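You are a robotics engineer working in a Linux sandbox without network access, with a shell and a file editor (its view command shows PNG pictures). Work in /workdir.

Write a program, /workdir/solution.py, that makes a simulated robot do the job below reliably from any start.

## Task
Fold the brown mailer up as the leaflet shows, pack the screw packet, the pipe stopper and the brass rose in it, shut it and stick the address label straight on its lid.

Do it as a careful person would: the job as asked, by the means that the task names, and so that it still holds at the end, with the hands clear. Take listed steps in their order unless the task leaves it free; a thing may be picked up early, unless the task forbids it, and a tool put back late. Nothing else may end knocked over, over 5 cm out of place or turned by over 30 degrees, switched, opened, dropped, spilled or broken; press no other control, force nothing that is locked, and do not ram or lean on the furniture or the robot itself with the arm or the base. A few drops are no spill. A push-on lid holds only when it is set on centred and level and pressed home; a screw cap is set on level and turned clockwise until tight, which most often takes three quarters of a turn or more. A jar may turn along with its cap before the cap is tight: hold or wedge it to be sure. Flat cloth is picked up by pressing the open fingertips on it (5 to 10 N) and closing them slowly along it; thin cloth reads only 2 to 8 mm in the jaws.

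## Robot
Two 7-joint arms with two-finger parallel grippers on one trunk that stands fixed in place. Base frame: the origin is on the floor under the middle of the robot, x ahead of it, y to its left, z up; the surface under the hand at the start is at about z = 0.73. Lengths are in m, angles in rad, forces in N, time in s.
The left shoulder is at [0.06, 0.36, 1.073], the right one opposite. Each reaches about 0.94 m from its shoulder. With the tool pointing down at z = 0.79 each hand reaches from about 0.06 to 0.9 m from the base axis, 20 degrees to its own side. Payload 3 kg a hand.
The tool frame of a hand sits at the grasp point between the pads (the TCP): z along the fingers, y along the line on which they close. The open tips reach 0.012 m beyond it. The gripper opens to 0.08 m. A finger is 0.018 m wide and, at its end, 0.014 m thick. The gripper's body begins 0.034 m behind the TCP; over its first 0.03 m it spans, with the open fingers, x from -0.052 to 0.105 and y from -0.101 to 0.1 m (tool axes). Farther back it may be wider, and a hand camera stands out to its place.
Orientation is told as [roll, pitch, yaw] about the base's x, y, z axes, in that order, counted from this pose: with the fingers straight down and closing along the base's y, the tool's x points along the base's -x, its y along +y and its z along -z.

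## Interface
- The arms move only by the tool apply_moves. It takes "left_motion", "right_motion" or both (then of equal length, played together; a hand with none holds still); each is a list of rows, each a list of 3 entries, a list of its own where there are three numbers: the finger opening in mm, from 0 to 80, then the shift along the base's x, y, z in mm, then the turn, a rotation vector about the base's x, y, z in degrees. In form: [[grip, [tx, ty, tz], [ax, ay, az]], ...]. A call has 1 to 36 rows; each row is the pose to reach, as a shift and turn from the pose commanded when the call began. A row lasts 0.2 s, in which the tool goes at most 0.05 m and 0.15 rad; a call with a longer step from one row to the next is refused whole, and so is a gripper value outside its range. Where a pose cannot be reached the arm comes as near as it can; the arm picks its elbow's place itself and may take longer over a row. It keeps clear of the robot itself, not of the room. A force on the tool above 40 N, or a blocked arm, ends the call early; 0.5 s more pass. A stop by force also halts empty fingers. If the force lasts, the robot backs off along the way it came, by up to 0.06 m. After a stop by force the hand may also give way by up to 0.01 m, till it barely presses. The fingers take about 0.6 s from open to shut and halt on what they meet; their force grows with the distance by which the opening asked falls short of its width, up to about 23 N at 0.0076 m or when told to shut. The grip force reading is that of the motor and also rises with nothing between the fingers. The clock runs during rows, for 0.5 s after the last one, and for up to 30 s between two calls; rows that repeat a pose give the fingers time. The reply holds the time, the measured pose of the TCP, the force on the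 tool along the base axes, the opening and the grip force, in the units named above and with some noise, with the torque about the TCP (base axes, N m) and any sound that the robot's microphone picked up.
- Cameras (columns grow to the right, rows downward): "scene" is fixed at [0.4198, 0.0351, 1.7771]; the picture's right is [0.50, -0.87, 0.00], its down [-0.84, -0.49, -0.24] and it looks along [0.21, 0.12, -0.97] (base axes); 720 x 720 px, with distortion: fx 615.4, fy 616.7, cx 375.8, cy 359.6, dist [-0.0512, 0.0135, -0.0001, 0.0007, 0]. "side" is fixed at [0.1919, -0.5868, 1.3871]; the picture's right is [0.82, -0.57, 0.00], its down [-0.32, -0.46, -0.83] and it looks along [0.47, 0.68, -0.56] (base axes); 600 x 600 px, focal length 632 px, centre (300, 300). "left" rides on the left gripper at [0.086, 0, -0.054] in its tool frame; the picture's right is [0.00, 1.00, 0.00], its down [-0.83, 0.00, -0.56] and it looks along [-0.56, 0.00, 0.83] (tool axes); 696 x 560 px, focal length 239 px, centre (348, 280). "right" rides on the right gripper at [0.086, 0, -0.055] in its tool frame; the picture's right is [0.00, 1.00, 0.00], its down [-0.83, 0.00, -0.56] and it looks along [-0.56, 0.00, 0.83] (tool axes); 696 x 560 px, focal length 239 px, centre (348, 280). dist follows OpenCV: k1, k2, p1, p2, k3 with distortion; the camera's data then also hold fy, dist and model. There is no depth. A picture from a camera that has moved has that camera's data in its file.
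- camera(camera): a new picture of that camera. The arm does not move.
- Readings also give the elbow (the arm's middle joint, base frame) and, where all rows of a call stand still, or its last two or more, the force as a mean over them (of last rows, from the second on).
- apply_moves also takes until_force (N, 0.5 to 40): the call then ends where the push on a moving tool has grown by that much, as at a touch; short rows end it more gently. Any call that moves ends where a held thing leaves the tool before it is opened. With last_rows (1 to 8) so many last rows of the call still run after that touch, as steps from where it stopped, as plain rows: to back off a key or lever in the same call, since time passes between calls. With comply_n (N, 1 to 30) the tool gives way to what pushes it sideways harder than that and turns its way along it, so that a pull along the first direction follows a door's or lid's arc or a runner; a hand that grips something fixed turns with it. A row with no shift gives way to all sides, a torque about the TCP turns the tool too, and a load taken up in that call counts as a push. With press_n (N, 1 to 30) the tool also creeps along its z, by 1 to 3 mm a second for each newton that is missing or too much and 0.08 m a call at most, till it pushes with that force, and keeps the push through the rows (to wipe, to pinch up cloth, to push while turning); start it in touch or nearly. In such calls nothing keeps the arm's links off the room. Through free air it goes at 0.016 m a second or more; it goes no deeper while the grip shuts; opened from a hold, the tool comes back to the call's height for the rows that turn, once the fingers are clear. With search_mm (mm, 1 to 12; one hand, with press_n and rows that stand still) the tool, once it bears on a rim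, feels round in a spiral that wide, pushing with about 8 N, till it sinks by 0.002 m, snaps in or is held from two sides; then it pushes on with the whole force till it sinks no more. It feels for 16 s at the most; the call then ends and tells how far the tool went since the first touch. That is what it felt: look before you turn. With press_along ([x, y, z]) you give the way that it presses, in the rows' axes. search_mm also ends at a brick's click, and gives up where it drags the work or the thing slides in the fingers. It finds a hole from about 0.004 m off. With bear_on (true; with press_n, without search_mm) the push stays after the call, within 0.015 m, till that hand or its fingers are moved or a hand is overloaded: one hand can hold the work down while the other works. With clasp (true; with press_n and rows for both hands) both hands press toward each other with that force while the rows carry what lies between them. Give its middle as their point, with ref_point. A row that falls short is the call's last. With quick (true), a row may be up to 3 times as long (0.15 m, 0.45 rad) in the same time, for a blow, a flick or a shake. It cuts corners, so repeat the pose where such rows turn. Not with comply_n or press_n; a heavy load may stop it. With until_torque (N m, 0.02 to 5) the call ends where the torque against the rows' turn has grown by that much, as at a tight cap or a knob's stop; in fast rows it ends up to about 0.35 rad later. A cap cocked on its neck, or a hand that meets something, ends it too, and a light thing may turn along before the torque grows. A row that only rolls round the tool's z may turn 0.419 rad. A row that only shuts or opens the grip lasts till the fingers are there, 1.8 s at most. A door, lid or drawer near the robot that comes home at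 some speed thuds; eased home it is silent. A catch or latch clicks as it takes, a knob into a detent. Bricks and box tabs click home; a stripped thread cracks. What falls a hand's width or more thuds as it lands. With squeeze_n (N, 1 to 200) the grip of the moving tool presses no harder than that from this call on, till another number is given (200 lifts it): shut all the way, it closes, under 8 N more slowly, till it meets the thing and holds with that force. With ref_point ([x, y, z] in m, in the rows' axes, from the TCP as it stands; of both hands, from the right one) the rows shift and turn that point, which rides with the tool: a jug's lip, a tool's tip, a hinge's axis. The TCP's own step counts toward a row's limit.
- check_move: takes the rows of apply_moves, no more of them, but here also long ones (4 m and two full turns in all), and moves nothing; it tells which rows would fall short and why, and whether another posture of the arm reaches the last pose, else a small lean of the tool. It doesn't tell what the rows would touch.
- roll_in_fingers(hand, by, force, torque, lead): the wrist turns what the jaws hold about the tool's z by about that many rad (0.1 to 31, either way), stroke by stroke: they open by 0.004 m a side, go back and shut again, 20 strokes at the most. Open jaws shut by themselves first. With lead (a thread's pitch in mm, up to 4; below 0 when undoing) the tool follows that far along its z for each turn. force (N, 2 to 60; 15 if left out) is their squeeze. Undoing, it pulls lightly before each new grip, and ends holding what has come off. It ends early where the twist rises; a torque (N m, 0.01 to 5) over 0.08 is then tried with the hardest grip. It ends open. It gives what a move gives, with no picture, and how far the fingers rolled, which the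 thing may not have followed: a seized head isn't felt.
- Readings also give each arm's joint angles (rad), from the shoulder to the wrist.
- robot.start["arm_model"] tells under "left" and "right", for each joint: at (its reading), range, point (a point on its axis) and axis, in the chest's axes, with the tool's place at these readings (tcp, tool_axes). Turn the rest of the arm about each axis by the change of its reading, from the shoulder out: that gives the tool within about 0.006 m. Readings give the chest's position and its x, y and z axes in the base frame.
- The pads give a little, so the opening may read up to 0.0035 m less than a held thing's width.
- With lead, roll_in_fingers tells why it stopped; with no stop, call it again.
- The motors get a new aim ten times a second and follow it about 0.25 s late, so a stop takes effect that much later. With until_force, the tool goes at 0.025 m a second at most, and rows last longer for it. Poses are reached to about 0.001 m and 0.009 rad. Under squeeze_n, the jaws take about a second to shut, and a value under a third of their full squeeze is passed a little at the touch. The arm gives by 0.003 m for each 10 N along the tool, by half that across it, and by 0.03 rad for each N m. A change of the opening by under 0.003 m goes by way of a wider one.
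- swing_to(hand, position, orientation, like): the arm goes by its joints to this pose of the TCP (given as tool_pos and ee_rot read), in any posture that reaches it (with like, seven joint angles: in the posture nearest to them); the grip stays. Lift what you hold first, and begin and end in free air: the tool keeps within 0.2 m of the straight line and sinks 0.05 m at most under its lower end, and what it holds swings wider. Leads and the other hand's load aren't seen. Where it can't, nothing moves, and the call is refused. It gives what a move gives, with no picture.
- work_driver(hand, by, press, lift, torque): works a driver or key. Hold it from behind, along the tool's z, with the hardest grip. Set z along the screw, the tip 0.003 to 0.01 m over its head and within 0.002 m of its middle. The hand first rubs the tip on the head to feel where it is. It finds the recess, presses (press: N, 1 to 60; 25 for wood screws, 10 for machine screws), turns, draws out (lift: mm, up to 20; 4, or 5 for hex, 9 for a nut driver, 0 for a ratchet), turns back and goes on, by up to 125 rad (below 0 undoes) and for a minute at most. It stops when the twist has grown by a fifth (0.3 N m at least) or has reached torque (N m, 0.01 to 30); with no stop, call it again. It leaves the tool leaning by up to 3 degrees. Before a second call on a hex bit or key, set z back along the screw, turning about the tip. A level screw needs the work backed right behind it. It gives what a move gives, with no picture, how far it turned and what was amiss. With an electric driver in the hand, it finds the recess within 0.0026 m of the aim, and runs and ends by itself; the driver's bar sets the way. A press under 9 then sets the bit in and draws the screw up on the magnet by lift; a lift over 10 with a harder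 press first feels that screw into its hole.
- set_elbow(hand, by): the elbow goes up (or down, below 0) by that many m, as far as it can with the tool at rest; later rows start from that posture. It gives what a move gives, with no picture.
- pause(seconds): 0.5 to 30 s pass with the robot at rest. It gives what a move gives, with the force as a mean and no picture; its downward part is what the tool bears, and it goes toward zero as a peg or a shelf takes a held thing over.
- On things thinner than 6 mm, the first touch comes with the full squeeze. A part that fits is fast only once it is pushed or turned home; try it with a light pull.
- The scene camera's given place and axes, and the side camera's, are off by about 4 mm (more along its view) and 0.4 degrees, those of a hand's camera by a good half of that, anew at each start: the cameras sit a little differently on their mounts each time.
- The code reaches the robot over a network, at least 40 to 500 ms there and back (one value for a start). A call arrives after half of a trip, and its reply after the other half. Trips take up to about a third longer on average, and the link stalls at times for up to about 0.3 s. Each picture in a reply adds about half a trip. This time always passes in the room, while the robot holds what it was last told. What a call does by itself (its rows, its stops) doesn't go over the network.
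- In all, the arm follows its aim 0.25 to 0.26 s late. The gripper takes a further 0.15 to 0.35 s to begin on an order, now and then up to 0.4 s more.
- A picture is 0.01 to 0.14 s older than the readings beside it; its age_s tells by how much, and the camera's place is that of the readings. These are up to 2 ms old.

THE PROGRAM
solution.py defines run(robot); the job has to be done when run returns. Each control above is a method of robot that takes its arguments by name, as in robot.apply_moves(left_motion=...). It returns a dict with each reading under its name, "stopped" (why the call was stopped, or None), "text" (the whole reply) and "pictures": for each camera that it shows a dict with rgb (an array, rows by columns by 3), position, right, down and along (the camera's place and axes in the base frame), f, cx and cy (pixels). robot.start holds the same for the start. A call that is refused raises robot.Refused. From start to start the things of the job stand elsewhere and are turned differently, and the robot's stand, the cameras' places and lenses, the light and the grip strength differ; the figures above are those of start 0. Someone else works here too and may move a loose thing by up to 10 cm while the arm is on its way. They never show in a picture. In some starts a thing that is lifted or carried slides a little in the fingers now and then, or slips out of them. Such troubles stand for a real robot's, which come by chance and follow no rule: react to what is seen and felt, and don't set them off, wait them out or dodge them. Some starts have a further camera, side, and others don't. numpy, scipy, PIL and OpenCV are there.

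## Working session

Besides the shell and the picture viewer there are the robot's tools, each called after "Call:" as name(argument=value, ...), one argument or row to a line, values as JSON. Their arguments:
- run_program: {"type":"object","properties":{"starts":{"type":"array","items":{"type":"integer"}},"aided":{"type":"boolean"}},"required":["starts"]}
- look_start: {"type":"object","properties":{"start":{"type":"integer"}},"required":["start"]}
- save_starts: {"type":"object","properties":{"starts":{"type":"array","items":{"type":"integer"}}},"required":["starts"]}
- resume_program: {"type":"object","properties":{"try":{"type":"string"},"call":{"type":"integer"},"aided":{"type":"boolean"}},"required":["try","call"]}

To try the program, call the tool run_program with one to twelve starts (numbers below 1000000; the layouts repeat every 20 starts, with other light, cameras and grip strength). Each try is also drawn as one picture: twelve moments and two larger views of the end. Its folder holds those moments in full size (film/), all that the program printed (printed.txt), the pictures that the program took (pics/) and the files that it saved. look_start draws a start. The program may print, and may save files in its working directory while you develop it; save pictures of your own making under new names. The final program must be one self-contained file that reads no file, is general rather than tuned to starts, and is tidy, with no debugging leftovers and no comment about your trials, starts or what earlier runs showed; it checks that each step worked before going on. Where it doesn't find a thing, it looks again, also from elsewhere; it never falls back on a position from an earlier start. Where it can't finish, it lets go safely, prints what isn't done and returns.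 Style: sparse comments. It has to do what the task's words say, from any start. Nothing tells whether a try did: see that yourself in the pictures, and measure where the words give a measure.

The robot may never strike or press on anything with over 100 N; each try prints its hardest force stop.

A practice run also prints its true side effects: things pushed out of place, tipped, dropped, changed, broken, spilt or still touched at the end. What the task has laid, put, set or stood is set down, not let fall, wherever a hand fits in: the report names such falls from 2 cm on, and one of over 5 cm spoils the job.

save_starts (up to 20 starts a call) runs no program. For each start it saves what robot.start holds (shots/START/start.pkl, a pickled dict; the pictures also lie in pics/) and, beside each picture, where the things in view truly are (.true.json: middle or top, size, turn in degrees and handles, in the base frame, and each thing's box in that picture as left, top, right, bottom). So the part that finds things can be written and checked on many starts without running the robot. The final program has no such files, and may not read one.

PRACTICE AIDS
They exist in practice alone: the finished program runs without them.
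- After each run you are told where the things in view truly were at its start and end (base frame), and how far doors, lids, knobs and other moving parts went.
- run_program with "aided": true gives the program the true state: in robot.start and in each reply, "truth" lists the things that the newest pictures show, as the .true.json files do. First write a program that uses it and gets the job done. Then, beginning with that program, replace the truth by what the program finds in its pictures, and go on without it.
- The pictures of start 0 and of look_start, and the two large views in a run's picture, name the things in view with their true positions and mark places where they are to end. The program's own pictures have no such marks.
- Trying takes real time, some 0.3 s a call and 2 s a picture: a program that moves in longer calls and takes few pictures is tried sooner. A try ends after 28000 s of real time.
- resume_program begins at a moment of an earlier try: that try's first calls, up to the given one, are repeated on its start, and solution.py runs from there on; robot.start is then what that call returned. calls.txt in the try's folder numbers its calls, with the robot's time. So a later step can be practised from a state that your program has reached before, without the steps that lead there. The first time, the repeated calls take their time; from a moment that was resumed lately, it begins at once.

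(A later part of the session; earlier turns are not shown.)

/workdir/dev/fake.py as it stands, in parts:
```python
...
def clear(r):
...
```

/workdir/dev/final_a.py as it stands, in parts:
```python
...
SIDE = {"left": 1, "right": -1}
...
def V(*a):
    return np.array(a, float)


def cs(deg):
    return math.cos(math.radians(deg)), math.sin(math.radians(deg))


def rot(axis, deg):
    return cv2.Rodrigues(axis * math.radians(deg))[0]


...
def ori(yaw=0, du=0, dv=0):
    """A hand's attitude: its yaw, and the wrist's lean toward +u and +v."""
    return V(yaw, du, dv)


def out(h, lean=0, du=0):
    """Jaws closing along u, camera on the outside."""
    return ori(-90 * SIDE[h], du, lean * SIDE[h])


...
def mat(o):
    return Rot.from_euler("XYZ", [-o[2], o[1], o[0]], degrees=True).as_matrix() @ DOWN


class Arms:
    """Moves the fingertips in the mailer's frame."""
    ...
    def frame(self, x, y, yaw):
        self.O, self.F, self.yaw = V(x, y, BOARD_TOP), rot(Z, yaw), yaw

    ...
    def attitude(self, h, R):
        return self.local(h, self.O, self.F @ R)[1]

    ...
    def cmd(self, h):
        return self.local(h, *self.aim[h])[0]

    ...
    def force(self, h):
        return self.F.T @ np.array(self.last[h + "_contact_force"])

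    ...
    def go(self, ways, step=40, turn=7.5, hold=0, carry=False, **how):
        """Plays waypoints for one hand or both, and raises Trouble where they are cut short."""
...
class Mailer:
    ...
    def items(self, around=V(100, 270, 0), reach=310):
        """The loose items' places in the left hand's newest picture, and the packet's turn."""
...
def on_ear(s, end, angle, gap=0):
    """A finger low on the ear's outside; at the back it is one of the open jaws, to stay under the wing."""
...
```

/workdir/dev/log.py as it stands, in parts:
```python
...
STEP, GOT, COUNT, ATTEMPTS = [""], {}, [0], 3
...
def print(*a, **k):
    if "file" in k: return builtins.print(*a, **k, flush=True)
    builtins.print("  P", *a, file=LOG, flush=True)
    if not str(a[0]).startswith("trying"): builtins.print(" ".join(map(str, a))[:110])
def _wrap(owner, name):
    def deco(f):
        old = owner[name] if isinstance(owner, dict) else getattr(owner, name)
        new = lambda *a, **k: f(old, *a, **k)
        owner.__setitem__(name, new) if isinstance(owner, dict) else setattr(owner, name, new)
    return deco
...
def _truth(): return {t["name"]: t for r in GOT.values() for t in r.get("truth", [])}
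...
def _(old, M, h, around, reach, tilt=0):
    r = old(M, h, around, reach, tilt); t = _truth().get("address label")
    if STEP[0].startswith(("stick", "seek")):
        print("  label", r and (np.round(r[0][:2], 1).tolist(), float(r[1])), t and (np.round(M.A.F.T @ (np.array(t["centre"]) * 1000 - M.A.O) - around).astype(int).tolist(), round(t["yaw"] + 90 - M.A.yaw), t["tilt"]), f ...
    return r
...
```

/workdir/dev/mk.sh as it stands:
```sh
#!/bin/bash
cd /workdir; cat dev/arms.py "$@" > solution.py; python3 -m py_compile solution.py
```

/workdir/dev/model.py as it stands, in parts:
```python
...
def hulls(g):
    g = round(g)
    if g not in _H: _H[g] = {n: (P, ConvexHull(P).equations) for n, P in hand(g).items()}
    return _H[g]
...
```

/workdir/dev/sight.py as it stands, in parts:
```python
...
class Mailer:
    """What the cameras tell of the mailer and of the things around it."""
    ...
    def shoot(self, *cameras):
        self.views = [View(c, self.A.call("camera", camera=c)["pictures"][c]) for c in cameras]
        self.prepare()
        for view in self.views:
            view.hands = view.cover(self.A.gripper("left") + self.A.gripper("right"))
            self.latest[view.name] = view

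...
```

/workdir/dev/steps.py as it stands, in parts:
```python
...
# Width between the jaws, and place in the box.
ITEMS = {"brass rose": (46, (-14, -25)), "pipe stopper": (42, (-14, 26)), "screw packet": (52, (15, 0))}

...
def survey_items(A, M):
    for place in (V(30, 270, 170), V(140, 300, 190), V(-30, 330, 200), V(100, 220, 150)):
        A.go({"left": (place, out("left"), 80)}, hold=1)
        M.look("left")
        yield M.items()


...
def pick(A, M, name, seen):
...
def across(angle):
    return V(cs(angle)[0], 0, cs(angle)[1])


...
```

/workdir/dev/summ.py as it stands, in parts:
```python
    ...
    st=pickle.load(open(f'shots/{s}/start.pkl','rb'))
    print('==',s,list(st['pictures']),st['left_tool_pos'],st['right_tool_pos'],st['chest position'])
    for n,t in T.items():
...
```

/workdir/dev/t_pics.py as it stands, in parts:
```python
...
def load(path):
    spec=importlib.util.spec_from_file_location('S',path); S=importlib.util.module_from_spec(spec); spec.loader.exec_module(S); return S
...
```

```bash
cd /workdir; awk '/^lock_side right/{f=1} /^pack/{f=0} f' runs/091_start151/moves.txt | sed 's/|[lL] [^|]*|/|/' | cut -c1-150 | head -40; sed -n 170,222p runs/092_start171/calls.txt | awk '{printf "%s %s %s;", $1,$2,substr($4,1,3)}'
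```

```text
lock_side right
pinch_front:707 t479 c1 |R [-10.2,-199.4,129.7] d[0,-1,0] F[0,0,1] w62 e1.32 q2.6,-0.9,0.9,1.0
pinch_front:708 t482 c1 |r [-10.2,-199.6,129.7] d[0,0,0] F[0,0,0] w62
lock_side:bear t483 c1 |r [-10.2,-199.5,129.8] d[0,-1,0] F[0,-1,0] w62
lock_side:bear t484 c1 |r [-10.4,-199.4,129.9] d[0,-1,0] F[-1,-1,0] w62
  look15 lock_side right t484 c1
crease_inner:872 t487 c1 |R [-23.3,-230.2,34.0] d[1,0,1] F[0,-1,0] w0 e1.30 q2.6,-1.3,0.6,1.1
pry:655 t490 c1 |R [-23.5,-225.6,2.0] d[2,0,0] F[0,0,0] w0 e1.28 q2.5,-1.4,0.6,1.2
seat:650 t491 c1 |R [-22.3,-225.0,1.7] d[0,-1,0] F[0,0,0] w0 e1.27 q2.5,-1.4,0.6,1.2
seat:650 t492 c1 |R [-22.2,-224.8,0.8] d[0,-1,0] F[0,0,0] w0 e1.27 q2.5,-1.4,0.6,1.2
pry:657 t494 c1 |R [-22.5,-224.0,0.6] d[0,1,0] F[0,-3,1] w0 e1.27 q2.5,-1.4,0.6,1.2
pry:661 t497 c1 |R [-22.3,-211.4,38.5] d[0,1,-1] F[0,-5,2] w0 e1.30 q2.6,-1.2,0.6,1.2
stand_up:669 t499 c1 |R [-23.3,-226.6,3.0] d[1,-1,-1] F[1,0,1] w0 e1.28 q2.5,-1.4,0.6,1.2
stand_up:671 t505 c1 |R [-22.8,-204.7,47.8] d[0,1,0] F[0,-3,1] w0 e1.31 q2.6,-1.2,0.6,1.2
crease_inner:875 t509 c1 |R [-10.7,-134.8,39.1] d[1,-1,-1] F[0,0,1] w0 e1.29 q2.5,-1.2,0.7,1.3
crease_inner:877 t517 c1 |R [-12.3,-168.2,100.4] d[2,-2,0] F[1,0,0] w76 e1.33 q2.6,-1.0,0.7,1.1
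  look16 lock_side right t517 c1 riw72
lift_outer:883 t521 c1 |R [-8.4,-151.1,30.3] d[0,-3,0] F[-1,5,1] w2 e1.28 q2.5,-1.2,0.6,1.3
lift_outer:886 t528 c1 |R [-7.9,-94.3,95.7] d[0,0,-1] F[-1,-2,-2] w2 e1.31 q2.4,-1.0,0.7,1.2
lift_outer:887 t530 c1 |R [-8.1,-134.2,77.6] d[0,0,-2] F[-1,1,0] w62 e1.31 q2.5,-1.1,0.7,1.2
lift_outer:888 t532 c1 |R [-10.8,-189.1,124.8] d[1,-1,0] F[0,0,0] w76 e1.33 q2.6,-1.0,0.8,1.0
roll_in:901 t534 c1 |R [-19.5,-210.8,68.4] d[2,0,2] F[-1,-1,0] w62 e1.26 q2.5,-0.9,0.8,0.7
roll_in:902 t538 c1 |R [-14.7,-113.8,58.0] d[1,1,0] F[1,-1,0] w62 e1.21 q2.5,-1.0,0.4,0.8
roll_in:903 t541 c1 |R [-10.3,-67.1,59.7] d[0,0,-1] F[0,-1,0] w56 e1.25 q2.5,-1.2,0.1,1.2
go:194 t545 c1 |r [-9.7,-72.5,35.0] d[1,0,-1] F[0,1,1] w38
roll_in:904 t546 c1 |R [-9.8,-72.3,29.0] d[0,0,1] F[0,1,1] w38 e1.28 q2.4,-1.2,0.4,1.4
roll_in:905 t549 c1 |R [-10.8,-80.1,23.2] d[1,-1,1] F[1,4,0] w21 e1.29 q2.4,-1.2,0.5,1.4
lock_side:943 t552 c1 |R [-11.8,-86.4,24.2] d[0,1,0] F[1,-1,3] w9 e1.29 q2.4,-1.2,0.5,1.4
lock_side:946 t554 c1 |R [-7.9,-85.5,23.6] d[3,0,-2] F[-4,2,4] w10 e1.28 q2.4,-1.1,0.6,1.3
press_ridge:910 t556 c1 |R [-9.4,-86.6,23.6] d[1,1,0] F[0,0,0] w12 e1.28 q2.4,-1.1,0.5,1.3
press_ridge:914 t557 c1 |R [-8.9,-85.9,20.5] d[1,0,1] F[0,-1,0] w12 e1.28 q2.4,-1.1,0.5,1.3
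press_ridge:914 t559 c1 |R [-8.0,-86.0,19.6] d[0,1,-1] F[0,-1,0] w12 e1.28 q2.4,-1.1,0.5,1.3
press_ridge:914 t560 c1 |R [-7.4,-85.8,17.2] d[0,0,0] F[1,-1,0] w12 e1.28 q2.4,-1.1,0.5,1.3
press_ridge:914 t562 c2 |R [-7.0,-85.3,16.2] d[-1,0,-2] F[0,0,6] w12 e1.28 q2.4,-1.2,0.5,1.3 heard: click
press_ridge:915 t564 c2 |R [-6.9,-85.4,16.2] d[-1,0,-2] F[-1,0,6] w10 e1.27 q2.4,-1.2,0.6,1.3
press_ridge:914 t566 c2 |R [-6.9,-85.4,15.8] d[-1,0,-5] F[-1,-2,16] w10 e1.27 q2.4,-1.2,0.6,1.3
press_ridge:914 t568 c2 |R [-6.7,-85.6,15.6] d[-1,0,-9] F[-2,-2,28] w10 e1.27 q2.4,-1.2,0.6,1.3
press_ridge:914 t569 c2 |R [-6.7,-85.5,15.6] d[-1,0,-10] F[-1,-2,27] w10 e1.27 q2.4,-1.2,0.6,1.3
press_ridge:914 t571 c2 |R [-6.6,-85.4,15.5] d[-1,0,-12] F[-4,-6,33] w10 e1.27 q2.4,-1.2,0.6,1.3
press_ridge:915 t573 c2 |R [-6.5,-85.3,15.5] d[-1,0,-12] F[-3,-6,34] w10 e1.27 q2.4,-1.2,0.6,1.3
170 427.4 app;171 427.5 cam;172 427.6 cam;173 427.7 cam;174 436.9 app;175 439.8 app;176 441.2 app;177 442.1 app;178 442.2 cam;179 444.0 app;180 446.4 app;181 448.0 app;182 450.7 app;183 452.7 app;184 457.9 app;185 461.8 app;186 466.4 pau;187 469.5 app;188 469.6 cam;189 473.7 app;190 479.7 app;191 482.4 app;192 484.1 app;193 485.7 app;194 489.3 app;195 492.0 app;196 495.5 app;197 497.9 app;198 501.1 app;199 502.5 app;200 504.3 app;201 505.7 app;202 507.0 app;203 508.4 app;204 509.8 app;205 511.1 app;206 512.3 app;207 514.2 app;208 516.0 app;209 517.8 app;210 518.9 app;211 520.5 app;212 524.4 app;213 529.6 app;214 532.9 app;215 533.0 cam;216 533.1 cam;217 533.3 cam;218 544.6 app;219 546.8 app;220 549.1 app;221 554.3 app;222 557.6 app;
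```

```bash
cd /workdir; export OMP_NUM_THREADS=1; cat > /tmp/c.py <<'E'
import sys, json, numpy as np
sys.path.insert(0,'/workdir/dev')
import model
from t_pics import load
S=load('/workdir/dev/final_a.py'); V,ori,cs,mat=S.V,S.ori,S.cs,S.mat
for n in ('012','067','097','119','201','210','216','258','266'):
    j=json.load(open(f'/workdir/runs/092_start171/pics/{n}_right.json')); print(n,j['position'],j['right'])
s=-1
def jaws(v,z,g,lean=0):
    c,n=cs(lean); u,du=(np.interp(v,(91,140,235),k) for k in ((-10,-14,-18),(-3,6,12)))
    return V(u,s*(v-g/2*c),z+g/2*n),ori(0,du,s*lean),g
def clr(poses,c):
    g=np.linspace; Q=np.array([(x,y,0) for x in g(-22,22,9) for y in g(-40,40,17)])+c; out=[]
    for p,o,gr in poses:
        L=(Q-p)@mat(o); out.append(min((round((L@E[:,:3].T+E[:,3]).max(1).min()),hn) for hn,(P,E) in model.hulls(gr).items()))
    return min(out)
W=[jaws(241,105,62,14),jaws(241,63,62,14),jaws(200,63,62,14),jaws(160,42,62,30),jaws(140,42,62,30),jaws(91,45,56,30)]
P=[(a[0]+(b[0]-a[0])*t,a[1]+(b[1]-a[1])*t,b[2]) for a,b in zip(W,W[1:]) for t in np.linspace(0,1,8)]
for c in ((37,-372,75),(37,-360,75),(55,-372,75),(20,-365,75),(4,-370,75)):
    print(c,'roll',clr(P,V(*c)),'pry',clr([(V(-22,-231,z),ori(0),0) for z in (2,20,35)],V(*c)),'ears',clr([S.on_ear(s,e,a,8) for e in(-1,1) for a in (0,20,45)]+[(S.on_ear(s,1,0,8)[0]+d,*S.on_ear(s,1,0,8)[1:]) for d in (V(-16,-45,60),V(-16,-32,31),V(-16,-19,2))]+[(S.on_ear(s,-1,0,8)[0]+d,*S.on_ear(s,-1,0,8)[1:]) for d in (V(25,-35,65),V(-3,-30,15))],V(*c)))
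E
python3 /tmp/c.py
```

```text
012 [0.5026, -0.3053, 0.9588] [-0.9899, -0.1422, 0.0026]
067 [0.5021, -0.2995, 0.9592] [-0.9906, -0.137, 0.0035]
097 [0.4976, -0.3016, 0.9577] [-0.9923, -0.1234, 0.0031]
119 [0.4983, -0.3033, 0.9588] [-0.9915, -0.1303, -0.0002]
201 [0.4978, -0.3037, 0.958] [-0.9928, -0.1201, 0.0018]
210 [0.4679, -0.3009, 0.9586] [-1.0, 0.003, -0.0001]
216 [0.3646, -0.2165, 0.9464] [-0.0158, 0.9999, -0.0009]
258 [0.4839, -0.2983, 0.9592] [-0.9992, -0.0409, 0.0053]
266 [0.4717, -0.3571, 0.9603] [-1.0, -0.0003, -0.0004]
(37, -372, 75) roll (15, 'body') pry (18, 'body') ears (25, 'cam')
(37, -360, 75) roll (11, 'body') pry (16, 'body') ears (15, 'cam')
(55, -372, 75) roll (28, 'body') pry (36, 'body') ears (25, 'cam')
(20, -365, 75) roll (9, 'body') pry (0, 'body') ears (19, 'cam')
(4, -370, 75) roll (13, 'body') pry (-2, 'body') ears (24, 'cam')
```

```bash
cd /workdir; cat > dev/x_near.py <<'E'

NEAR = {"brass rose": V(-25, 122, 66), "pipe stopper": V(-92, 55, 66), "screw packet": V(10, 128, 66)}
TODO = []
@_wrap(globals(), "pack")
def _(old, A, M, name):
    if name not in TODO: return old(A, M, name)
    seen = next(s for s in survey_items(A, M) if name in s); h = "left"
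    lean, width = pick(A, M, name, seen); TODO.clear()
    p, q = A.cmd(h), NEAR[name]
    A.go({h: [p + Z * 28, V(p[0], 250, 32), (V(-20, 250, 35), ori(0, -lean)), V(q[0], 180, 70), q]}, step=35, hold=1, carry=True)
    A.go({h: [(None, None, width + 8)] * 4 + [V(-20, 220, 110)]}); print("test drop", name)

def probe_label(A, M, h, found, off):
    def on_pad(du, dz, g):
        return found[0] + off + T @ (V(du - 22, 6 * SIDE[h], dz) + across(-45) * 9 + across(45) * g / 2), o, g
    T = rot(Z, found[1]); o = A.attitude(h, T @ mat(out(h, 0, -45)))
    A.go({h: [(on_pad(-4, 58, 28)[0], o + V(0, 20, 0), 28), on_pad(-20, 16, 28)]}, hold=1)
    M.shoot(h); c0 = np.array(_truth()["address label"]["centre"]); fs = []; print(c0)
    def F():
        M.shoot(h); t = _truth()["address label"]
        fs.append((round(np.linalg.norm(A.force(h))), np.round(1000 * (t["centre"] - c0))[[0, 2]].astype(int).tolist(), t["tilt"]))
    A.go({h: [on_pad(-9, 2, 28), on_pad(-4, -3, 28)]}, hold=1); F()
    A.go({h: [on_pad(-1, -1, 24), on_pad(0, 2, 20), on_pad(0.7, 4, 16), on_pad(2, 8, 8)]}, step=3, hold=2); F()
    A.go({h: (None, None, 0)}, hold=2, squeeze_n=5); F()
    A.go({h: A.cmd(h) + Z * 14}, step=7, hold=1); F()
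    print(str(fs).replace(" ", ""))

@_wrap(Mailer, "find")
def _(old, M):
    old(M)
    if abs(M.A.O[:2] - (443, -21)).max() > 4: TODO.extend((list(NEAR) + [None])[int(M.A.robot.start["left_tool_pos"][0] * 1e4) % 4:][:1])

@_wrap(globals(), "run")
def _(old, robot):
    global ATTEMPTS
    ATTEMPTS = 5
    if robot.start["clock"] < 100: return old(robot)
    A = Arms(robot); M = Mailer(A); STEP[0] = "stick"; A.frame(459, -74, 0)
    probe_label(A, M, "right", (V(495.75 - 459, -387 + 74, 75), 0.25), V(3, 0, 0))
E
bash dev/mk.sh dev/sight.py dev/steps.py dev/log.py dev/x_near.py
```

```text
(no output)
```

Call:
run_program(
  starts=[171,161,142,152,153,155,156,157],
  aided=true,
)

```text
start 171: the program ran to its end; ended at 785 s after 334 calls; force stops 0; side effects: none; picture: runs/098_start171/film.png
truly, at the start (base frame, m): brown mailer middle [0.443, -0.021, 0.743], turned -82.0 degrees; screw packet middle [0.692, 0.189, 0.75], turned -159.0 degrees; brown mailer inside top [0.447, -0.02, 0.745], turned -82.0 degrees; pipe stopper middle [0.531, 0.294, 0.75], turned 165.0 degrees; brass rose middle [0.606, 0.294, 0.75], turned -167.0 degrees; address label middle [0.496, -0.386, 0.817], turned -90.0 degrees; brown mailer right back ear middle [0.536, -0.117, 0.743], turned to 0.0 degrees (shut 90.0, open 0.0); brown mailer right outer wall middle [0.458, -0.138, 0.743], turned to 0.0 degrees (shut 90.0, open 0.0); brown mailer right wall top middle [0.463, -0.17, 0.743], turned to -0.0 degrees (shut 90.0, open 0.0); teal job board middle [0.514, -0.086, 0.736], turned -90.0 degrees; brown mailer right lid wing middle [0.615, -0.097, 0.743], turned to 0.0 degrees (shut 90.0, open 0.0); brown mailer right inner wall middle [0.467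, -0.202, 0.743], turned to -0.0 degrees (shut 90.0, open 0.0); brown mailer back wall middle [0.523, -0.01, 0.743], turned to -0.0 degrees (shut 90.0, open 0.0); brown mailer lid middle [0.602, 0.001, 0.743], turned to -0.0 degrees (shut 90.0, open 0.0); brown mailer right front ear middle [0.378, -0.138, 0.743], turned to -0.0 degrees (shut 90.0, open 0.0); brown mailer front wall middle [0.363, -0.031, 0.743], turned to 0.0 degrees (shut 90.0, open 0.0)
truly, at the end (base frame, m): brown mailer middle [0.458, -0.077, 0.743], turned -89.0 degrees; brown mailer inside top [0.462, -0.077, 0.745], turned -89.0 degrees; pipe stopper middle [0.444, -0.052, 0.753], turned -144.0 degrees; brass rose middle [0.446, -0.105, 0.753], turned -135.0 degrees; address label middle [0.457, -0.099, 0.802], turned -88.0 degrees; brown mailer right wall top middle [0.46, -0.163, 0.802], turned to 90.4 degrees (shut 90.0, open 0.0); brown mailer left wall top middle [0.456, 0.008, 0.803], turned to 89.4 degrees (shut 90.0, open 0.0); brown mailer right outer wall middle [0.46, -0.166, 0.773], turned to 89.5 degrees (shut 90.0, open 0.0); brown mailer right lid wing middle [0.461, -0.155, 0.779], turned to 89.0 degrees (shut 90.0, open 0.0); brown mailer right back ear middle [0.488, -0.162, 0.771], turned to 89.5 degrees (shut 90.0, open 0.0); brown mailer right inner wall middle [0.46, -0.159, 0.774], turned to 88.9 degrees (shut 90.0, open 0.0); brown mailer left outer wall middle [0.456, 0.011, 0.773], turned to 89.5 degrees (shut 90.0, open 0.0); brown mailer right front ear middle [0.428, -0.163, 0.774], turned to 89.4 degrees (shut 90.0, open 0.0); brown mailer left back ear middle [0.485, 0.008, 0.771], turned to 89.5 degrees (shut 90.0, open 0.0); brown mailer left lid wing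 middle [0.458, 0.0, 0.779], turned to 89.1 degrees (shut 90.0, open 0.0); brown mailer left inner wall middle [0.457, 0.004, 0.774], turned to 89.9 degrees (shut 90.0, open 0.0)
truly, parts that move: brown mailer right back ear turns from 90 (shut) to 0 (open) degrees: 0 at the start, -25 to 148.8 on the way, 89.5 at the end; brown mailer right outer wall turns from 90 (shut) to 0 (open) degrees: 0 at the start, -0.7 to 90.4 on the way, 89.5 at the end; brown mailer right wall top turns from 90 (shut) to 0 (open) degrees: -0 at the start, -0.9 to 110.2 on the way, 90.4 at the end; brown mailer right lid wing turns from 90 (shut) to 0 (open) degrees: 0 at the start, 0 to 168.5 on the way, 89 at the end; brown mailer right inner wall turns from 90 (shut) to 0 (open) degrees: -0 at the start, -1 to 109.6 on the way, 88.9 at the end; brown mailer back wall turns from 90 (shut) to 0 (open) degrees: -0 at the start, -0.1 to 146.9 on the way, 91.3 at the end; brown mailer lid turns from 90 (shut) to 0 (open) degrees: -0 at the start, -1.2 to 91.4 on the way, 91.4 at the end; brown mailer right front ear turns from 90 (shut) to 0 (open) degrees: -0 at the start, -24.3 to 153.5 on the way, 89.4 at the end
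done

start 161: the program ran to its end; ended at 883 s after 368 calls; force stops 0; side effects: none; picture: runs/098_start161/film.png
truly, at the start (base frame, m): brown mailer middle [0.388, -0.04, 0.743], turned -90.0 degrees; screw packet middle [0.58, 0.282, 0.75], turned -101.0 degrees; brown mailer inside top [0.392, -0.04, 0.745], turned -90.0 degrees; pipe stopper middle [0.602, 0.148, 0.75], turned 93.0 degrees; brass rose middle [0.469, 0.335, 0.75], turned -179.0 degrees; address label middle [0.443, -0.34, 0.817], turned -90.0 degrees; brown mailer right lid wing middle [0.549, -0.138, 0.743], turned to 0.0 degrees (shut 90.0, open 0.0); brown mailer tuck flap middle [0.624, -0.04, 0.743], turned to -0.0 degrees (shut 90.0, open 0.0); brown mailer lid middle [0.548, -0.04, 0.743], turned to -0.0 degrees (shut 90.0, open 0.0); brown mailer right back ear middle [0.468, -0.147, 0.743], turned to 0.0 degrees (shut 90.0, open 0.0); leaflet middle [0.831, -0.031, 0.863], turned -81.0 degrees; label feeder middle [0.504, -0.34, 0.779], turned -90.0 degrees; brown mailer back wall middle [0.469, -0.04, 0.743], turned to -0.0 degrees (shut 90.0, open 0.0); teal job board middle [0.463, -0.04, 0.736], turned -90.0 degrees; brown mailer left lid wing middle [0.549, 0.059, 0.743], turned to 0.0 degrees (shut 90.0, open 0.0); brown mailer right outer wall middle [0.388, -0.158, 0.743], turned to 0.0 degrees (shut 90.0, open 0.0)
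truly, at the end (base frame, m): brown mailer middle [0.458, -0.024, 0.743], turned -91.0 degrees; screw packet middle [0.485, -0.025, 0.753], turned -91.0 degrees; brown mailer inside top [0.462, -0.024, 0.745], turned -91.0 degrees; pipe stopper middle [0.444, 0.001, 0.753], turned 131.0 degrees; brass rose middle [0.442, -0.057, 0.753], turned -70.0 degrees; address label middle [0.456, -0.044, 0.802], turned -91.0 degrees; brown mailer left wall top middle [0.458, 0.061, 0.803], turned to 89.5 degrees (shut 90.0, open 0.0); brown mailer right wall top middle [0.457, -0.109, 0.803], turned to 86.8 degrees (shut 90.0, open 0.0); brown mailer left outer wall middle [0.458, 0.064, 0.773], turned to 89.5 degrees (shut 90.0, open 0.0); brown mailer right outer wall middle [0.457, -0.113, 0.773], turned to 89.5 degrees (shut 90.0, open 0.0); label feeder middle [0.504, -0.34, 0.779], turned -90.0 degrees; brown mailer left back ear middle [0.487, 0.061, 0.771], turned to 89.4 degrees (shut 90.0, open 0.0); brown mailer left lid wing middle [0.46, 0.053, 0.779], turned to 89.6 degrees (shut 90.0, open 0.0); brown mailer left inner wall middle [0.458, 0.057, 0.774], turned to 89.8 degrees (shut 90.0, open 0.0); brown mailer right back ear middle [0.485, -0.11, 0.771], turned to 89.4 degrees (shut 90.0, open 0.0); brown mailer right lid wing middle [0.458, -0.101, 0.779], turned to 91.2 degrees (shut 90.0, open 0.0)
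truly, parts that move: brown mailer right lid wing turns from 90 (shut) to 0 (open) degrees: 0 at the start, 0 to 168.1 on the way, 91.2 at the end; brown mailer tuck flap turns from 90 (shut) to 0 (open) degrees: -0 at the start, -0 to 111.6 on the way, 87.7 at the end; brown mailer lid turns from 90 (shut) to 0 (open) degrees: -0 at the start, -1.4 to 91.7 on the way, 91.7 at the end; brown mailer right back ear turns from 90 (shut) to 0 (open) degrees: 0 at the start, -22.9 to 149.3 on the way, 89.4 at the end; brown mailer back wall turns from 90 (shut) to 0 (open) degrees: -0 at the start, -0.1 to 146.1 on the way, 91 at the end; brown mailer left lid wing turns from 90 (shut) to 0 (open) degrees: 0 at the start, 0 to 171.2 on the way, 89.6 at the end; brown mailer right outer wall turns from 90 (shut) to 0 (open) degrees: 0 at the start, -0.2 to 90.5 on the way, 89.5 at the end; brown mailer right inner wall turns from 90 (shut) to 0 (open) degrees: -0 at the start, -1.9 to 132.5 on the way, 92.5 at the end
test drop brass rose
done

start 142: the program ran to its end; ended at 866 s after 337 calls; force stops 0; side effects: none; picture: runs/098_start142/film.png
truly, at the start (base frame, m): brown mailer middle [0.538, -0.14, 0.743], turned -90.0 degrees; screw packet middle [0.613, 0.215, 0.75], turned 27.0 degrees; brown mailer inside top [0.542, -0.14, 0.745], turned -90.0 degrees; pipe stopper middle [0.779, 0.132, 0.75], turned -18.0 degrees; brass rose middle [0.686, 0.204, 0.75], turned -171.0 degrees; address label middle [0.593, -0.44, 0.817], turned -90.0 degrees; brown mailer right back ear middle [0.618, -0.247, 0.743], turned to 0.0 degrees (shut 90.0, open 0.0); brown mailer right lid wing middle [0.699, -0.238, 0.743], turned to 0.0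 degrees (shut 90.0, open 0.0); brown mailer right outer wall middle [0.538, -0.258, 0.743], turned to 0.0 degrees (shut 90.0, open 0.0); label feeder middle [0.654, -0.44, 0.779], turned -90.0 degrees; brown mailer right wall top middle [0.538, -0.291, 0.743], turned to -0.0 degrees (shut 90.0, open 0.0); brown mailer right inner wall middle [0.538, -0.323, 0.743], turned to -0.0 degrees (shut 90.0, open 0.0); brown mailer back wall middle [0.619, -0.14, 0.743], turned to -0.0 degrees (shut 90.0, open 0.0); brown mailer lid middle [0.699, -0.14, 0.743], turned to -0.0 degrees (shut 90.0, open 0.0); teal job board middle [0.613, -0.14, 0.736], turned -90.0 degrees; brown mailer tuck flap middle [0.774, -0.14, 0.743], turned to -0.0 degrees (shut 90.0, open 0.0)
truly, at the end (base frame, m): brown mailer middle [0.569, -0.128, 0.743], turned -89.0 degrees; screw packet middle [0.596, -0.129, 0.753], turned 91.0 degrees; brown mailer inside top [0.573, -0.128, 0.745], turned -89.0 degrees; pipe stopper middle [0.554, -0.104, 0.753], turned 33.0 degrees; brass rose middle [0.556, -0.152, 0.753], turned -128.0 degrees; address label middle [0.566, -0.15, 0.802], turned -90.0 degrees; brown mailer right wall top middle [0.571, -0.213, 0.803], turned to 87.8 degrees (shut 90.0, open 0.0); brown mailer left wall top middle [0.567, -0.043, 0.803], turned to 85.9 degrees (shut 90.0, open 0.0); brown mailer right outer wall middle [0.571, -0.217, 0.773], turned to 89.5 degrees (shut 90.0, open 0.0); brown mailer left outer wall middle [0.567, -0.04, 0.773], turned to 89.5 degrees (shut 90.0, open 0.0); brown mailer right back ear middle [0.599, -0.213, 0.771], turned to 89.5 degrees (shut 90.0, open 0.0); brown mailer right inner wall middle [0.571, -0.21, 0.774], turned to 91.5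 degrees (shut 90.0, open 0.0); brown mailer right lid wing middle [0.572, -0.204, 0.779], turned to 92.3 degrees (shut 90.0, open 0.0); brown mailer left back ear middle [0.595, -0.042, 0.771], turned to 89.5 degrees (shut 90.0, open 0.0); brown mailer left inner wall middle [0.567, -0.047, 0.774], turned to 93.4 degrees (shut 90.0, open 0.0); brown mailer left lid wing middle [0.568, -0.052, 0.779], turned to 92.5 degrees (shut 90.0, open 0.0)
truly, parts that move: brown mailer right back ear turns from 90 (shut) to 0 (open) degrees: 0 at the start, -22.1 to 148.8 on the way, 89.5 at the end; brown mailer right lid wing turns from 90 (shut) to 0 (open) degrees: 0 at the start, 0 to 172 on the way, 92.3 at the end; brown mailer right outer wall turns from 90 (shut) to 0 (open) degrees: 0 at the start, -0.4 to 90.5 on the way, 89.5 at the end; brown mailer right wall top turns from 90 (shut) to 0 (open) degrees: -0 at the start, -0.8 to 90.4 on the way, 87.8 at the end; brown mailer right inner wall turns from 90 (shut) to 0 (open) degrees: -0 at the start, -1.4 to 131.3 on the way, 91.5 at the end; brown mailer back wall turns from 90 (shut) to 0 (open) degrees: -0 at the start, -0.1 to 145.9 on the way, 91.1 at the end; brown mailer lid turns from 90 (shut) to 0 (open) degrees: -0 at the start, -0.6 to 91.6 on the way, 91.5 at the end; brown mailer tuck flap turns from 90 (shut) to 0 (open) degrees: -0 at the start, -0 to 110.4 on the way, 87.8 at the end
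done

start 152: the program ran to its end; ended at 925 s after 329 calls; force stops 0; side effects: none; picture: runs/098_start152/film.png
truly, at the start (base frame, m): brown mailer middle [0.486, -0.077, 0.743], turned -90.0 degrees; screw packet middle [0.59, 0.135, 0.75], turned -26.0 degrees; brown mailer inside top [0.49, -0.077, 0.745], turned -90.0 degrees; pipe stopper middle [0.515, 0.229, 0.75], turned -46.0 degrees; brass rose middle [0.743, 0.204, 0.75], turned -23.0 degrees; address label middle [0.543, -0.376, 0.817], turned -90.0 degrees; brown mailer right outer wall middle [0.487, -0.195, 0.743], turned to 0.0 degrees (shut 90.0, open 0.0); brown mailer right wall top middle [0.487, -0.228, 0.743], turned to -0.0 degrees (shut 90.0, open 0.0); brown mailer right inner wall middle [0.488, -0.26, 0.743], turned to -0.0 degrees (shut 90.0, open 0.0); brown mailer right back ear middle [0.567, -0.184, 0.743], turned to 0.0 degrees (shut 90.0, open 0.0); brown mailer right front ear middle [0.407, -0.185, 0.743], turned to -0.0 degrees (shut 90.0, open 0.0); brown mailer right lid wing middle [0.648, -0.174, 0.743], turned to 0.0 degrees (shut 90.0, open 0.0); label feeder middle [0.604, -0.376, 0.779], turned -90.0 degrees; brown mailer back wall middle [0.567, -0.076, 0.743], turned to -0.0 degrees (shut 90.0, open 0.0); teal job board middle [0.561, -0.076, 0.736], turned -90.0 degrees; brown mailer front wall middle [0.406, -0.077, 0.743], turned to 0.0 degrees (shut 90.0, open 0.0)
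truly, at the end (base frame, m): brown mailer middle [0.509, -0.066, 0.743], turned -90.0 degrees; screw packet middle [0.538, -0.066, 0.753], turned 89.0 degrees; brown mailer inside top [0.513, -0.066, 0.745], turned -90.0 degrees; pipe stopper middle [0.498, -0.039, 0.753], turned 3.0 degrees; address label middle [0.506, -0.088, 0.802], turned -91.0 degrees; brown mailer right wall top middle [0.509, -0.151, 0.803], turned to 89.4 degrees (shut 90.0, open 0.0); brown mailer left wall top middle [0.509, 0.019, 0.803], turned to 89.2 degrees (shut 90.0, open 0.0); brown mailer right outer wall middle [0.509, -0.155, 0.773], turned to 89.5 degrees (shut 90.0, open 0.0); brown mailer right back ear middle [0.538, -0.151, 0.771], turned to 89.5 degrees (shut 90.0, open 0.0); brown mailer right lid wing middle [0.51, -0.143, 0.779], turned to 90.3 degrees (shut 90.0, open 0.0); brown mailer right inner wall middle [0.509, -0.148, 0.774], turned to 89.9 degrees (shut 90.0, open 0.0); brown mailer left outer wall middle [0.509, 0.022, 0.773], turned to 89.5 degrees (shut 90.0, open 0.0); brown mailer right front ear middle [0.477, -0.152, 0.774], turned to 89.4 degrees (shut 90.0, open 0.0); brown mailer left back ear middle [0.537, 0.019, 0.771], turned to 89.5 degrees (shut 90.0, open 0.0); brown mailer left inner wall middle [0.509, 0.015, 0.774], turned to 90.1 degrees (shut 90.0, open 0.0); brown mailer left lid wing middle [0.51, 0.01, 0.779], turned to 91.9 degrees (shut 90.0, open 0.0)
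truly, parts that move: brown mailer right outer wall turns from 90 (shut) to 0 (open) degrees: 0 at the start, -0.5 to 90.4 on the way, 89.5 at the end; brown mailer right wall top turns from 90 (shut) to 0 (open) degrees: -0 at the start, -0.8 to 107.8 on the way, 89.4 at the end; brown mailer right inner wall turns from 90 (shut) to 0 (open) degrees: -0 at the start, -0.1 to 109.9 on the way, 89.9 at the end; brown mailer right back ear turns from 90 (shut) to 0 (open) degrees: 0 at the start, -23.4 to 150.6 on the way, 89.5 at the end; brown mailer right front ear turns from 90 (shut) to 0 (open) degrees: -0 at the start, -27.2 to 154.7 on the way, 89.4 at the end; brown mailer right lid wing turns from 90 (shut) to 0 (open) degrees: 0 at the start, 0 to 170.2 on the way, 90.3 at the end; brown mailer back wall turns from 90 (shut) to 0 (open) degrees: -0 at the start, -0.1 to 146.3 on the way, 91.2 at the end; brown mailer front wall turns from 90 (shut) to 0 (open) degrees: 0 at the start, 0 to 147.9 on the way, 83.7 at the end
done

start 153: the program ran to its end; ended at 945 s after 349 calls; force stops 0; side effects: none; picture: runs/098_start153/film.png
truly, at the start (base frame, m): brown mailer middle [0.488, 0.031, 0.743], turned -90.0 degrees; screw packet middle [0.611, 0.221, 0.75], turned 19.0 degrees; brown mailer inside top [0.492, 0.031, 0.745], turned -90.0 degrees; pipe stopper middle [0.652, 0.309, 0.75], turned 41.0 degrees; brass rose middle [0.507, 0.372, 0.75], turned 41.0 degrees; address label middle [0.542, -0.269, 0.817], turned -90.0 degrees; label feeder middle [0.603, -0.269, 0.779], turned -90.0 degrees; brown mailer right back ear middle [0.567, -0.077, 0.743], turned to 0.0 degrees (shut 90.0, open 0.0); brown mailer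 right inner wall middle [0.487, -0.152, 0.743], turned to -0.0 degrees (shut 90.0, open 0.0); brown mailer right wall top middle [0.488, -0.12, 0.743], turned to -0.0 degrees (shut 90.0, open 0.0); brown mailer right outer wall middle [0.488, -0.087, 0.743], turned to 0.0 degrees (shut 90.0, open 0.0); brown mailer left inner wall middle [0.488, 0.214, 0.743], turned to -0.0 degrees (shut 90.0, open 0.0); brown mailer right lid wing middle [0.648, -0.068, 0.743], turned to 0.0 degrees (shut 90.0, open 0.0); brown mailer left wall top middle [0.488, 0.182, 0.743], turned to -0.0 degrees (shut 90.0, open 0.0); brown mailer left outer wall middle [0.488, 0.149, 0.743], turned to 0.0 degrees (shut 90.0, open 0.0); brown mailer right front ear middle [0.408, -0.077, 0.743], turned to -0.0 degrees (shut 90.0, open 0.0)
truly, at the end (base frame, m): brown mailer middle [0.494, 0.043, 0.743], turned -88.0 degrees; screw packet middle [0.524, 0.043, 0.753], turned 96.0 degrees; brown mailer inside top [0.498, 0.043, 0.745], turned -88.0 degrees; pipe stopper middle [0.482, 0.069, 0.753], turned 101.0 degrees; brass rose middle [0.485, 0.012, 0.753], turned 90.0 degrees; address label middle [0.493, 0.022, 0.802], turned -88.0 degrees; brown mailer right wall top middle [0.497, -0.043, 0.803], turned to 89.6 degrees (shut 90.0, open 0.0); brown mailer left wall top middle [0.492, 0.128, 0.803], turned to 89.0 degrees (shut 90.0, open 0.0); brown mailer right outer wall middle [0.497, -0.046, 0.773], turned to 89.5 degrees (shut 90.0, open 0.0); brown mailer right back ear middle [0.526, -0.042, 0.771], turned to 89.4 degrees (shut 90.0, open 0.0); brown mailer left outer wall middle [0.492, 0.131, 0.773], turned to 89.5 degrees (shut 90.0, open 0.0); brown mailer right lid wing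 middle [0.498, -0.034, 0.779], turned to 90.4 degrees (shut 90.0, open 0.0); brown mailer right inner wall middle [0.497, -0.039, 0.774], turned to 89.7 degrees (shut 90.0, open 0.0); brown mailer left back ear middle [0.52, 0.129, 0.771], turned to 89.4 degrees (shut 90.0, open 0.0); brown mailer left lid wing middle [0.494, 0.12, 0.779], turned to 89.7 degrees (shut 90.0, open 0.0); brown mailer left inner wall middle [0.492, 0.124, 0.774], turned to 90.3 degrees (shut 90.0, open 0.0)
truly, parts that move: brown mailer right back ear turns from 90 (shut) to 0 (open) degrees: 0 at the start, -26.4 to 148.6 on the way, 89.4 at the end; brown mailer right inner wall turns from 90 (shut) to 0 (open) degrees: -0 at the start, -0 to 110.7 on the way, 89.7 at the end; brown mailer right wall top turns from 90 (shut) to 0 (open) degrees: -0 at the start, -0.9 to 102.9 on the way, 89.6 at the end; brown mailer right outer wall turns from 90 (shut) to 0 (open) degrees: 0 at the start, -0.5 to 90.4 on the way, 89.5 at the end; brown mailer left inner wall turns from 90 (shut) to 0 (open) degrees: -0 at the start, -13 to 112.8 on the way, 90.3 at the end; brown mailer right lid wing turns from 90 (shut) to 0 (open) degrees: 0 at the start, 0 to 169.9 on the way, 90.4 at the end; brown mailer left wall top turns from 90 (shut) to 0 (open) degrees: -0 at the start, -0.8 to 97.8 on the way, 89 at the end; brown mailer left outer wall turns from 90 (shut) to 0 (open) degrees: 0 at the start, -0.4 to 90.4 on the way, 89.5 at the end
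done

start 155: the program ran to its end; ended at 688 s after 302 calls; force stops 0; side effects: none; picture: runs/098_start155/film.png
truly, at the start (base frame, m): brown mailer middle [0.388, 0.01, 0.743], turned -90.0 degrees; screw packet middle [0.659, 0.309, 0.75], turned -112.0 degrees; brown mailer inside top [0.392, 0.01, 0.745], turned -90.0 degrees; pipe stopper middle [0.628, 0.192, 0.75], turned -22.0 degrees; brass rose middle [0.463, 0.374, 0.75], turned -45.0 degrees; address label middle [0.443, -0.29, 0.817], turned -90.0 degrees; brown mailer right lid wing middle [0.549, -0.088, 0.743], turned to 0.0 degrees (shut 90.0, open 0.0); brown mailer tuck flap middle [0.624, 0.01, 0.743], turned to -0.0 degrees (shut 90.0, open 0.0); brown mailer lid middle [0.548, 0.01, 0.743], turned to -0.0 degrees (shut 90.0, open 0.0); label feeder middle [0.504, -0.29, 0.779], turned -90.0 degrees; brown mailer right back ear middle [0.468, -0.097, 0.743], turned to 0.0 degrees (shut 90.0, open 0.0); leaflet middle [0.837, 0.033, 0.863], turned -92.0 degrees; brown mailer back wall middle [0.469, 0.01, 0.743], turned to -0.0 degrees (shut 90.0, open 0.0); brown mailer left inner wall middle [0.388, 0.193, 0.743], turned to -0.0 degrees (shut 90.0, open 0.0); teal job board middle [0.463, 0.01, 0.736], turned -90.0 degrees; brown mailer left wall top middle [0.388, 0.161, 0.743], turned to -0.0 degrees (shut 90.0, open 0.0)
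truly, at the end (base frame, m): brown mailer middle [0.507, 0.029, 0.743], turned -88.0 degrees; screw packet middle [0.659, 0.309, 0.75], turned -112.0 degrees; brown mailer inside top [0.511, 0.029, 0.745], turned -88.0 degrees; pipe stopper middle [0.358, 0.08, 0.75], turned -2.0 degrees; brass rose middle [0.494, 0.01, 0.753], turned 5.0 degrees; address label middle [0.443, -0.29, 0.817], turned -90.0 degrees; brown mailer right lid wing middle [0.567, -0.068, 0.852], turned to 3.3 degrees (shut 90.0, open 0.0); brown mailer left lid wing middle [0.562, 0.129, 0.852], turned to 0.1 degrees (shut 90.0, open 0.0); brown mailer right wall top middle [0.509, -0.056, 0.803], turned to 90.3 degrees (shut 90.0, open 0.0); brown mailer left wall top middle [0.504, 0.114, 0.803], turned to 88.4 degrees (shut 90.0, open 0.0); brown mailer right outer wall middle [0.51, -0.06, 0.773], turned to 89.5 degrees (shut 90.0, open 0.0); brown mailer left outer wall middle [0.504, 0.117, 0.773], turned to 89.5 degrees (shut 90.0, open 0.0); brown mailer right back ear middle [0.541, -0.055, 0.773], turned to 89.4 degrees (shut 90.0, open 0.0); brown mailer left back ear middle [0.535, 0.115, 0.773], turned to 89.4 degrees (shut 90.0, open 0.0); label feeder middle [0.504, -0.29, 0.779], turned -90.0 degrees; brown mailer right inner wall middle [0.509, -0.052, 0.774], turned to 89.0 degrees (shut 90.0, open 0.0)
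truly, parts that move: brown mailer right lid wing turns from 90 (shut) to 0 (open) degrees: 0 at the start, 0 to 16.3 on the way, 3.3 at the end; brown mailer tuck flap turns from 90 (shut) to 0 (open) degrees: -0 at the start, -0 to 111.7 on the way, 27.3 at the end; brown mailer lid turns from 90 (shut) to 0 (open) degrees: -0 at the start, -0 to 5.8 on the way, 0.9 at the end; brown mailer right back ear turns from 90 (shut) to 0 (open) degrees: 0 at the start, -25.2 to 150 on the way, 89.4 at the end; brown mailer back wall turns from 90 (shut) to 0 (open) degrees: -0 at the start, -0.1 to 146.9 on the way, 85.8 at the end; brown mailer left inner wall turns from 90 (shut) to 0 (open) degrees: -0 at the start, -0.9 to 131.1 on the way, 90.9 at the end; brown mailer left wall top turns from 90 (shut) to 0 (open) degrees: -0 at the start, -0.9 to 90.5 on the way, 88.4 at the end; brown mailer right inner wall turns from 90 (shut) to 0 (open) degrees: -0 at the start, -0 to 110.4 on the way, 89 at the end
test drop pipe stopper
stopped (it did not work); not done: pack the pipe stopper; pack the screw packet; fold the left lid wing; fol

start 156: the program ran to its end; ended at 983 s after 357 calls; force stops 0; side effects: none; picture: runs/098_start156/film.png
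truly, at the start (base frame, m): brown mailer middle [0.538, -0.14, 0.743], turned -90.0 degrees; screw packet middle [0.502, 0.103, 0.75], turned -89.0 degrees; brown mailer inside top [0.542, -0.14, 0.745], turned -90.0 degrees; pipe stopper middle [0.673, 0.056, 0.75], turned -159.0 degrees; brass rose middle [0.782, 0.025, 0.75], turned -54.0 degrees; address label middle [0.593, -0.44, 0.817], turned -90.0 degrees; brown mailer left inner wall middle [0.538, 0.043, 0.743], turned to -0.0 degrees (shut 90.0, open 0.0); brown mailer left wall top middle [0.538, 0.011, 0.743], turned to -0.0 degrees (shut 90.0, open 0.0); brown mailer left outer wall middle [0.538, -0.022, 0.743], turned to 0.0 degrees (shut 90.0, open 0.0); brown mailer left back ear middle [0.618, -0.032, 0.743], turned to 0.0 degrees (shut 90.0, open 0.0); brown mailer right front ear middle [0.459, -0.247, 0.743], turned to -0.0 degrees (shut 90.0, open 0.0); brown mailer right wall top middle [0.538, -0.291, 0.743], turned to -0.0 degrees (shut 90.0, open 0.0); brown mailer right inner wall middle [0.538, -0.323, 0.743], turned to -0.0 degrees (shut 90.0, open 0.0); brown mailer left front ear middle [0.458, -0.032, 0.743], turned to -0.0 degrees (shut 90.0, open 0.0); brown mailer right outer wall middle [0.538, -0.258, 0.743], turned to 0.0 degrees (shut 90.0, open 0.0); brown mailer left lid wing middle [0.699, -0.041, 0.743], turned to 0.0 degrees (shut 90.0, open 0.0)
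truly, at the end (base frame, m): brown mailer middle [0.562, -0.127, 0.743], turned -86.0 degrees; screw packet middle [0.589, -0.123, 0.753], turned 94.0 degrees; brown mailer inside top [0.566, -0.127, 0.745], turned -86.0 degrees; pipe stopper middle [0.548, -0.101, 0.753], turned -98.0 degrees; brass rose middle [0.552, -0.16, 0.753], turned 28.0 degrees; address label middle [0.56, -0.151, 0.802], turned -88.0 degrees; brown mailer right wall top middle [0.568, -0.212, 0.802], turned to 91.0 degrees (shut 90.0, open 0.0); brown mailer left wall top middle [0.556, -0.042, 0.803], turned to 90.0 degrees (shut 90.0, open 0.0); brown mailer right outer wall middle [0.568, -0.215, 0.773], turned to 89.5 degrees (shut 90.0, open 0.0); brown mailer right back ear middle [0.596, -0.21, 0.771], turned to 89.5 degrees (shut 90.0, open 0.0); brown mailer right lid wing middle [0.568, -0.203, 0.779], turned to 91.8 degrees (shut 90.0, open 0.0); brown mailer right inner wall middle [0.567, -0.208, 0.774], turned to 88.3 degrees (shut 90.0, open 0.0); brown mailer left outer wall middle [0.556, -0.039, 0.773], turned to 89.5 degrees (shut 90.0, open 0.0); brown mailer right front ear middle [0.536, -0.214, 0.774], turned to 89.4 degrees (shut 90.0, open 0.0); brown mailer left back ear middle [0.584, -0.04, 0.771], turned to 89.5 degrees (shut 90.0, open 0.0); brown mailer left lid wing middle [0.557, -0.05, 0.779], turned to 89.5 degrees (shut 90.0, open 0.0)
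truly, parts that move: brown mailer left inner wall turns from 90 (shut) to 0 (open) degrees: -0 at the start, -13.6 to 100.1 on the way, 89.3 at the end; brown mailer left wall top turns from 90 (shut) to 0 (open) degrees: -0 at the start, -0.7 to 94.9 on the way, 90 at the end; brown mailer left outer wall turns from 90 (shut) to 0 (open) degrees: 0 at the start, -0.3 to 90.4 on the way, 89.5 at the end; brown mailer left back ear turns from 90 (shut) to 0 (open) degrees: 0 at the start, -24.5 to 145.2 on the way, 89.5 at the end; brown mailer right front ear turns from 90 (shut) to 0 (open) degrees: -0 at the start, -26.7 to 157.8 on the way, 89.4 at the end; brown mailer right wall top turns from 90 (shut) to 0 (open) degrees: -0 at the start, -0.9 to 109.6 on the way, 91 at the end; brown mailer right inner wall turns from 90 (shut) to 0 (open) degrees: -0 at the start, -0.2 to 100.6 on the way, 88.3 at the end; brown mailer left front ear turns from 90 (shut) to 0 (open) degrees: -0 at the start, -26.7 to 154.8 on the way, 89.4 at the end
test drop brass rose
done

start 157: the program ran to its end; ended at 1048 s after 370 calls; force stops 0; side effects: none; picture: runs/098_start157/film.png
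truly, at the start (base frame, m): brown mailer middle [0.488, -0.14, 0.743], turned -90.0 degrees; screw packet middle [0.428, 0.178, 0.75], turned -120.0 degrees; brown mailer inside top [0.492, -0.14, 0.745], turned -90.0 degrees; pipe stopper middle [0.688, 0.087, 0.75], turned 113.0 degrees; brass rose middle [0.419, 0.105, 0.75], turned 163.0 degrees; address label middle [0.543, -0.44, 0.817], turned -90.0 degrees; label feeder middle [0.604, -0.44, 0.779], turned -90.0 degrees; brown mailer right back ear middle [0.568, -0.247, 0.743], turned to 0.0 degrees (shut 90.0, open 0.0); brown mailer right lid wing middle [0.649, -0.238, 0.743], turned to 0.0 degrees (shut 90.0, open 0.0); brown mailer right wall top middle [0.488, -0.291, 0.743], turned to -0.0 degrees (shut 90.0, open 0.0); brown mailer right inner wall middle [0.488, -0.323, 0.743], turned to -0.0 degrees (shut 90.0, open 0.0); brown mailer right outer wall middle [0.488, -0.258, 0.743], turned to 0.0 degrees (shut 90.0, open 0.0); brown mailer back wall middle [0.569, -0.14, 0.743], turned to -0.0 degrees (shut 90.0, open 0.0); brown mailer lid middle [0.649, -0.14, 0.743], turned to -0.0 degrees (shut 90.0, open 0.0); teal job board middle [0.563, -0.14, 0.736], turned -90.0 degrees; brown mailer tuck flap middle [0.724, -0.14, 0.743], turned to -0.0 degrees (shut 90.0, open 0.0)
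truly, at the end (base frame, m): brown mailer middle [0.512, -0.128, 0.743], turned -88.0 degrees; screw packet middle [0.541, -0.126, 0.753], turned -88.0 degrees; brown mailer inside top [0.516, -0.128, 0.745], turned -88.0 degrees; pipe stopper middle [0.497, -0.102, 0.753], turned 162.0 degrees; brass rose middle [0.499, -0.153, 0.753], turned -66.0 degrees; address label middle [0.512, -0.149, 0.802], turned -89.0 degrees; brown mailer right wall top middle [0.516, -0.213, 0.803], turned to 88.7 degrees (shut 90.0, open 0.0); brown mailer left wall top middle [0.509, -0.043, 0.803], turned to 89.3 degrees (shut 90.0, open 0.0); brown mailer right outer wall middle [0.516, -0.216, 0.773], turned to 89.5 degrees (shut 90.0, open 0.0); brown mailer right back ear middle [0.544, -0.212, 0.771], turned to 89.4 degrees (shut 90.0, open 0.0); brown mailer right lid wing middle [0.517, -0.204, 0.779], turned to 90.8 degrees (shut 90.0, open 0.0); brown mailer right inner wall middle [0.515, -0.209, 0.774], turned to 90.6 degrees (shut 90.0, open 0.0); brown mailer left outer wall middle [0.509, -0.039, 0.773], turned to 89.5 degrees (shut 90.0, open 0.0); brown mailer left back ear middle [0.537, -0.042, 0.771], turned to 89.4 degrees (shut 90.0, open 0.0); brown mailer right front ear middle [0.483, -0.214, 0.774], turned to 89.4 degrees (shut 90.0, open 0.0); brown mailer left inner wall middle [0.509, -0.047, 0.774], turned to 90.0 degrees (shut 90.0, open 0.0)
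truly, parts that move: brown mailer right back ear turns from 90 (shut) to 0 (open) degrees: 0 at the start, -26.2 to 151.5 on the way, 89.4 at the end; brown mailer right lid wing turns from 90 (shut) to 0 (open) degrees: 0 at the start, 0 to 171.3 on the way, 90.8 at the end; brown mailer right wall top turns from 90 (shut) to 0 (open) degrees: -0 at the start, -0.9 to 91.4 on the way, 88.7 at the end; brown mailer right inner wall turns from 90 (shut) to 0 (open) degrees: -0 at the start, -3.4 to 130.9 on the way, 90.6 at the end; brown mailer right outer wall turns from 90 (shut) to 0 (open) degrees: 0 at the start, -0.2 to 90.5 on the way, 89.5 at the end; brown mailer back wall turns from 90 (shut) to 0 (open) degrees: -0 at the start, -0.1 to 147.3 on the way, 90.7 at the end; brown mailer lid turns from 90 (shut) to 0 (open) degrees: -0 at the start, -1.4 to 91.9 on the way, 91.9 at the end; brown mailer tuck flap turns from 90 (shut) to 0 (open) degrees: -0 at the start, -0 to 110.9 on the way, 87.4 at the end
test drop brass rose
done
```

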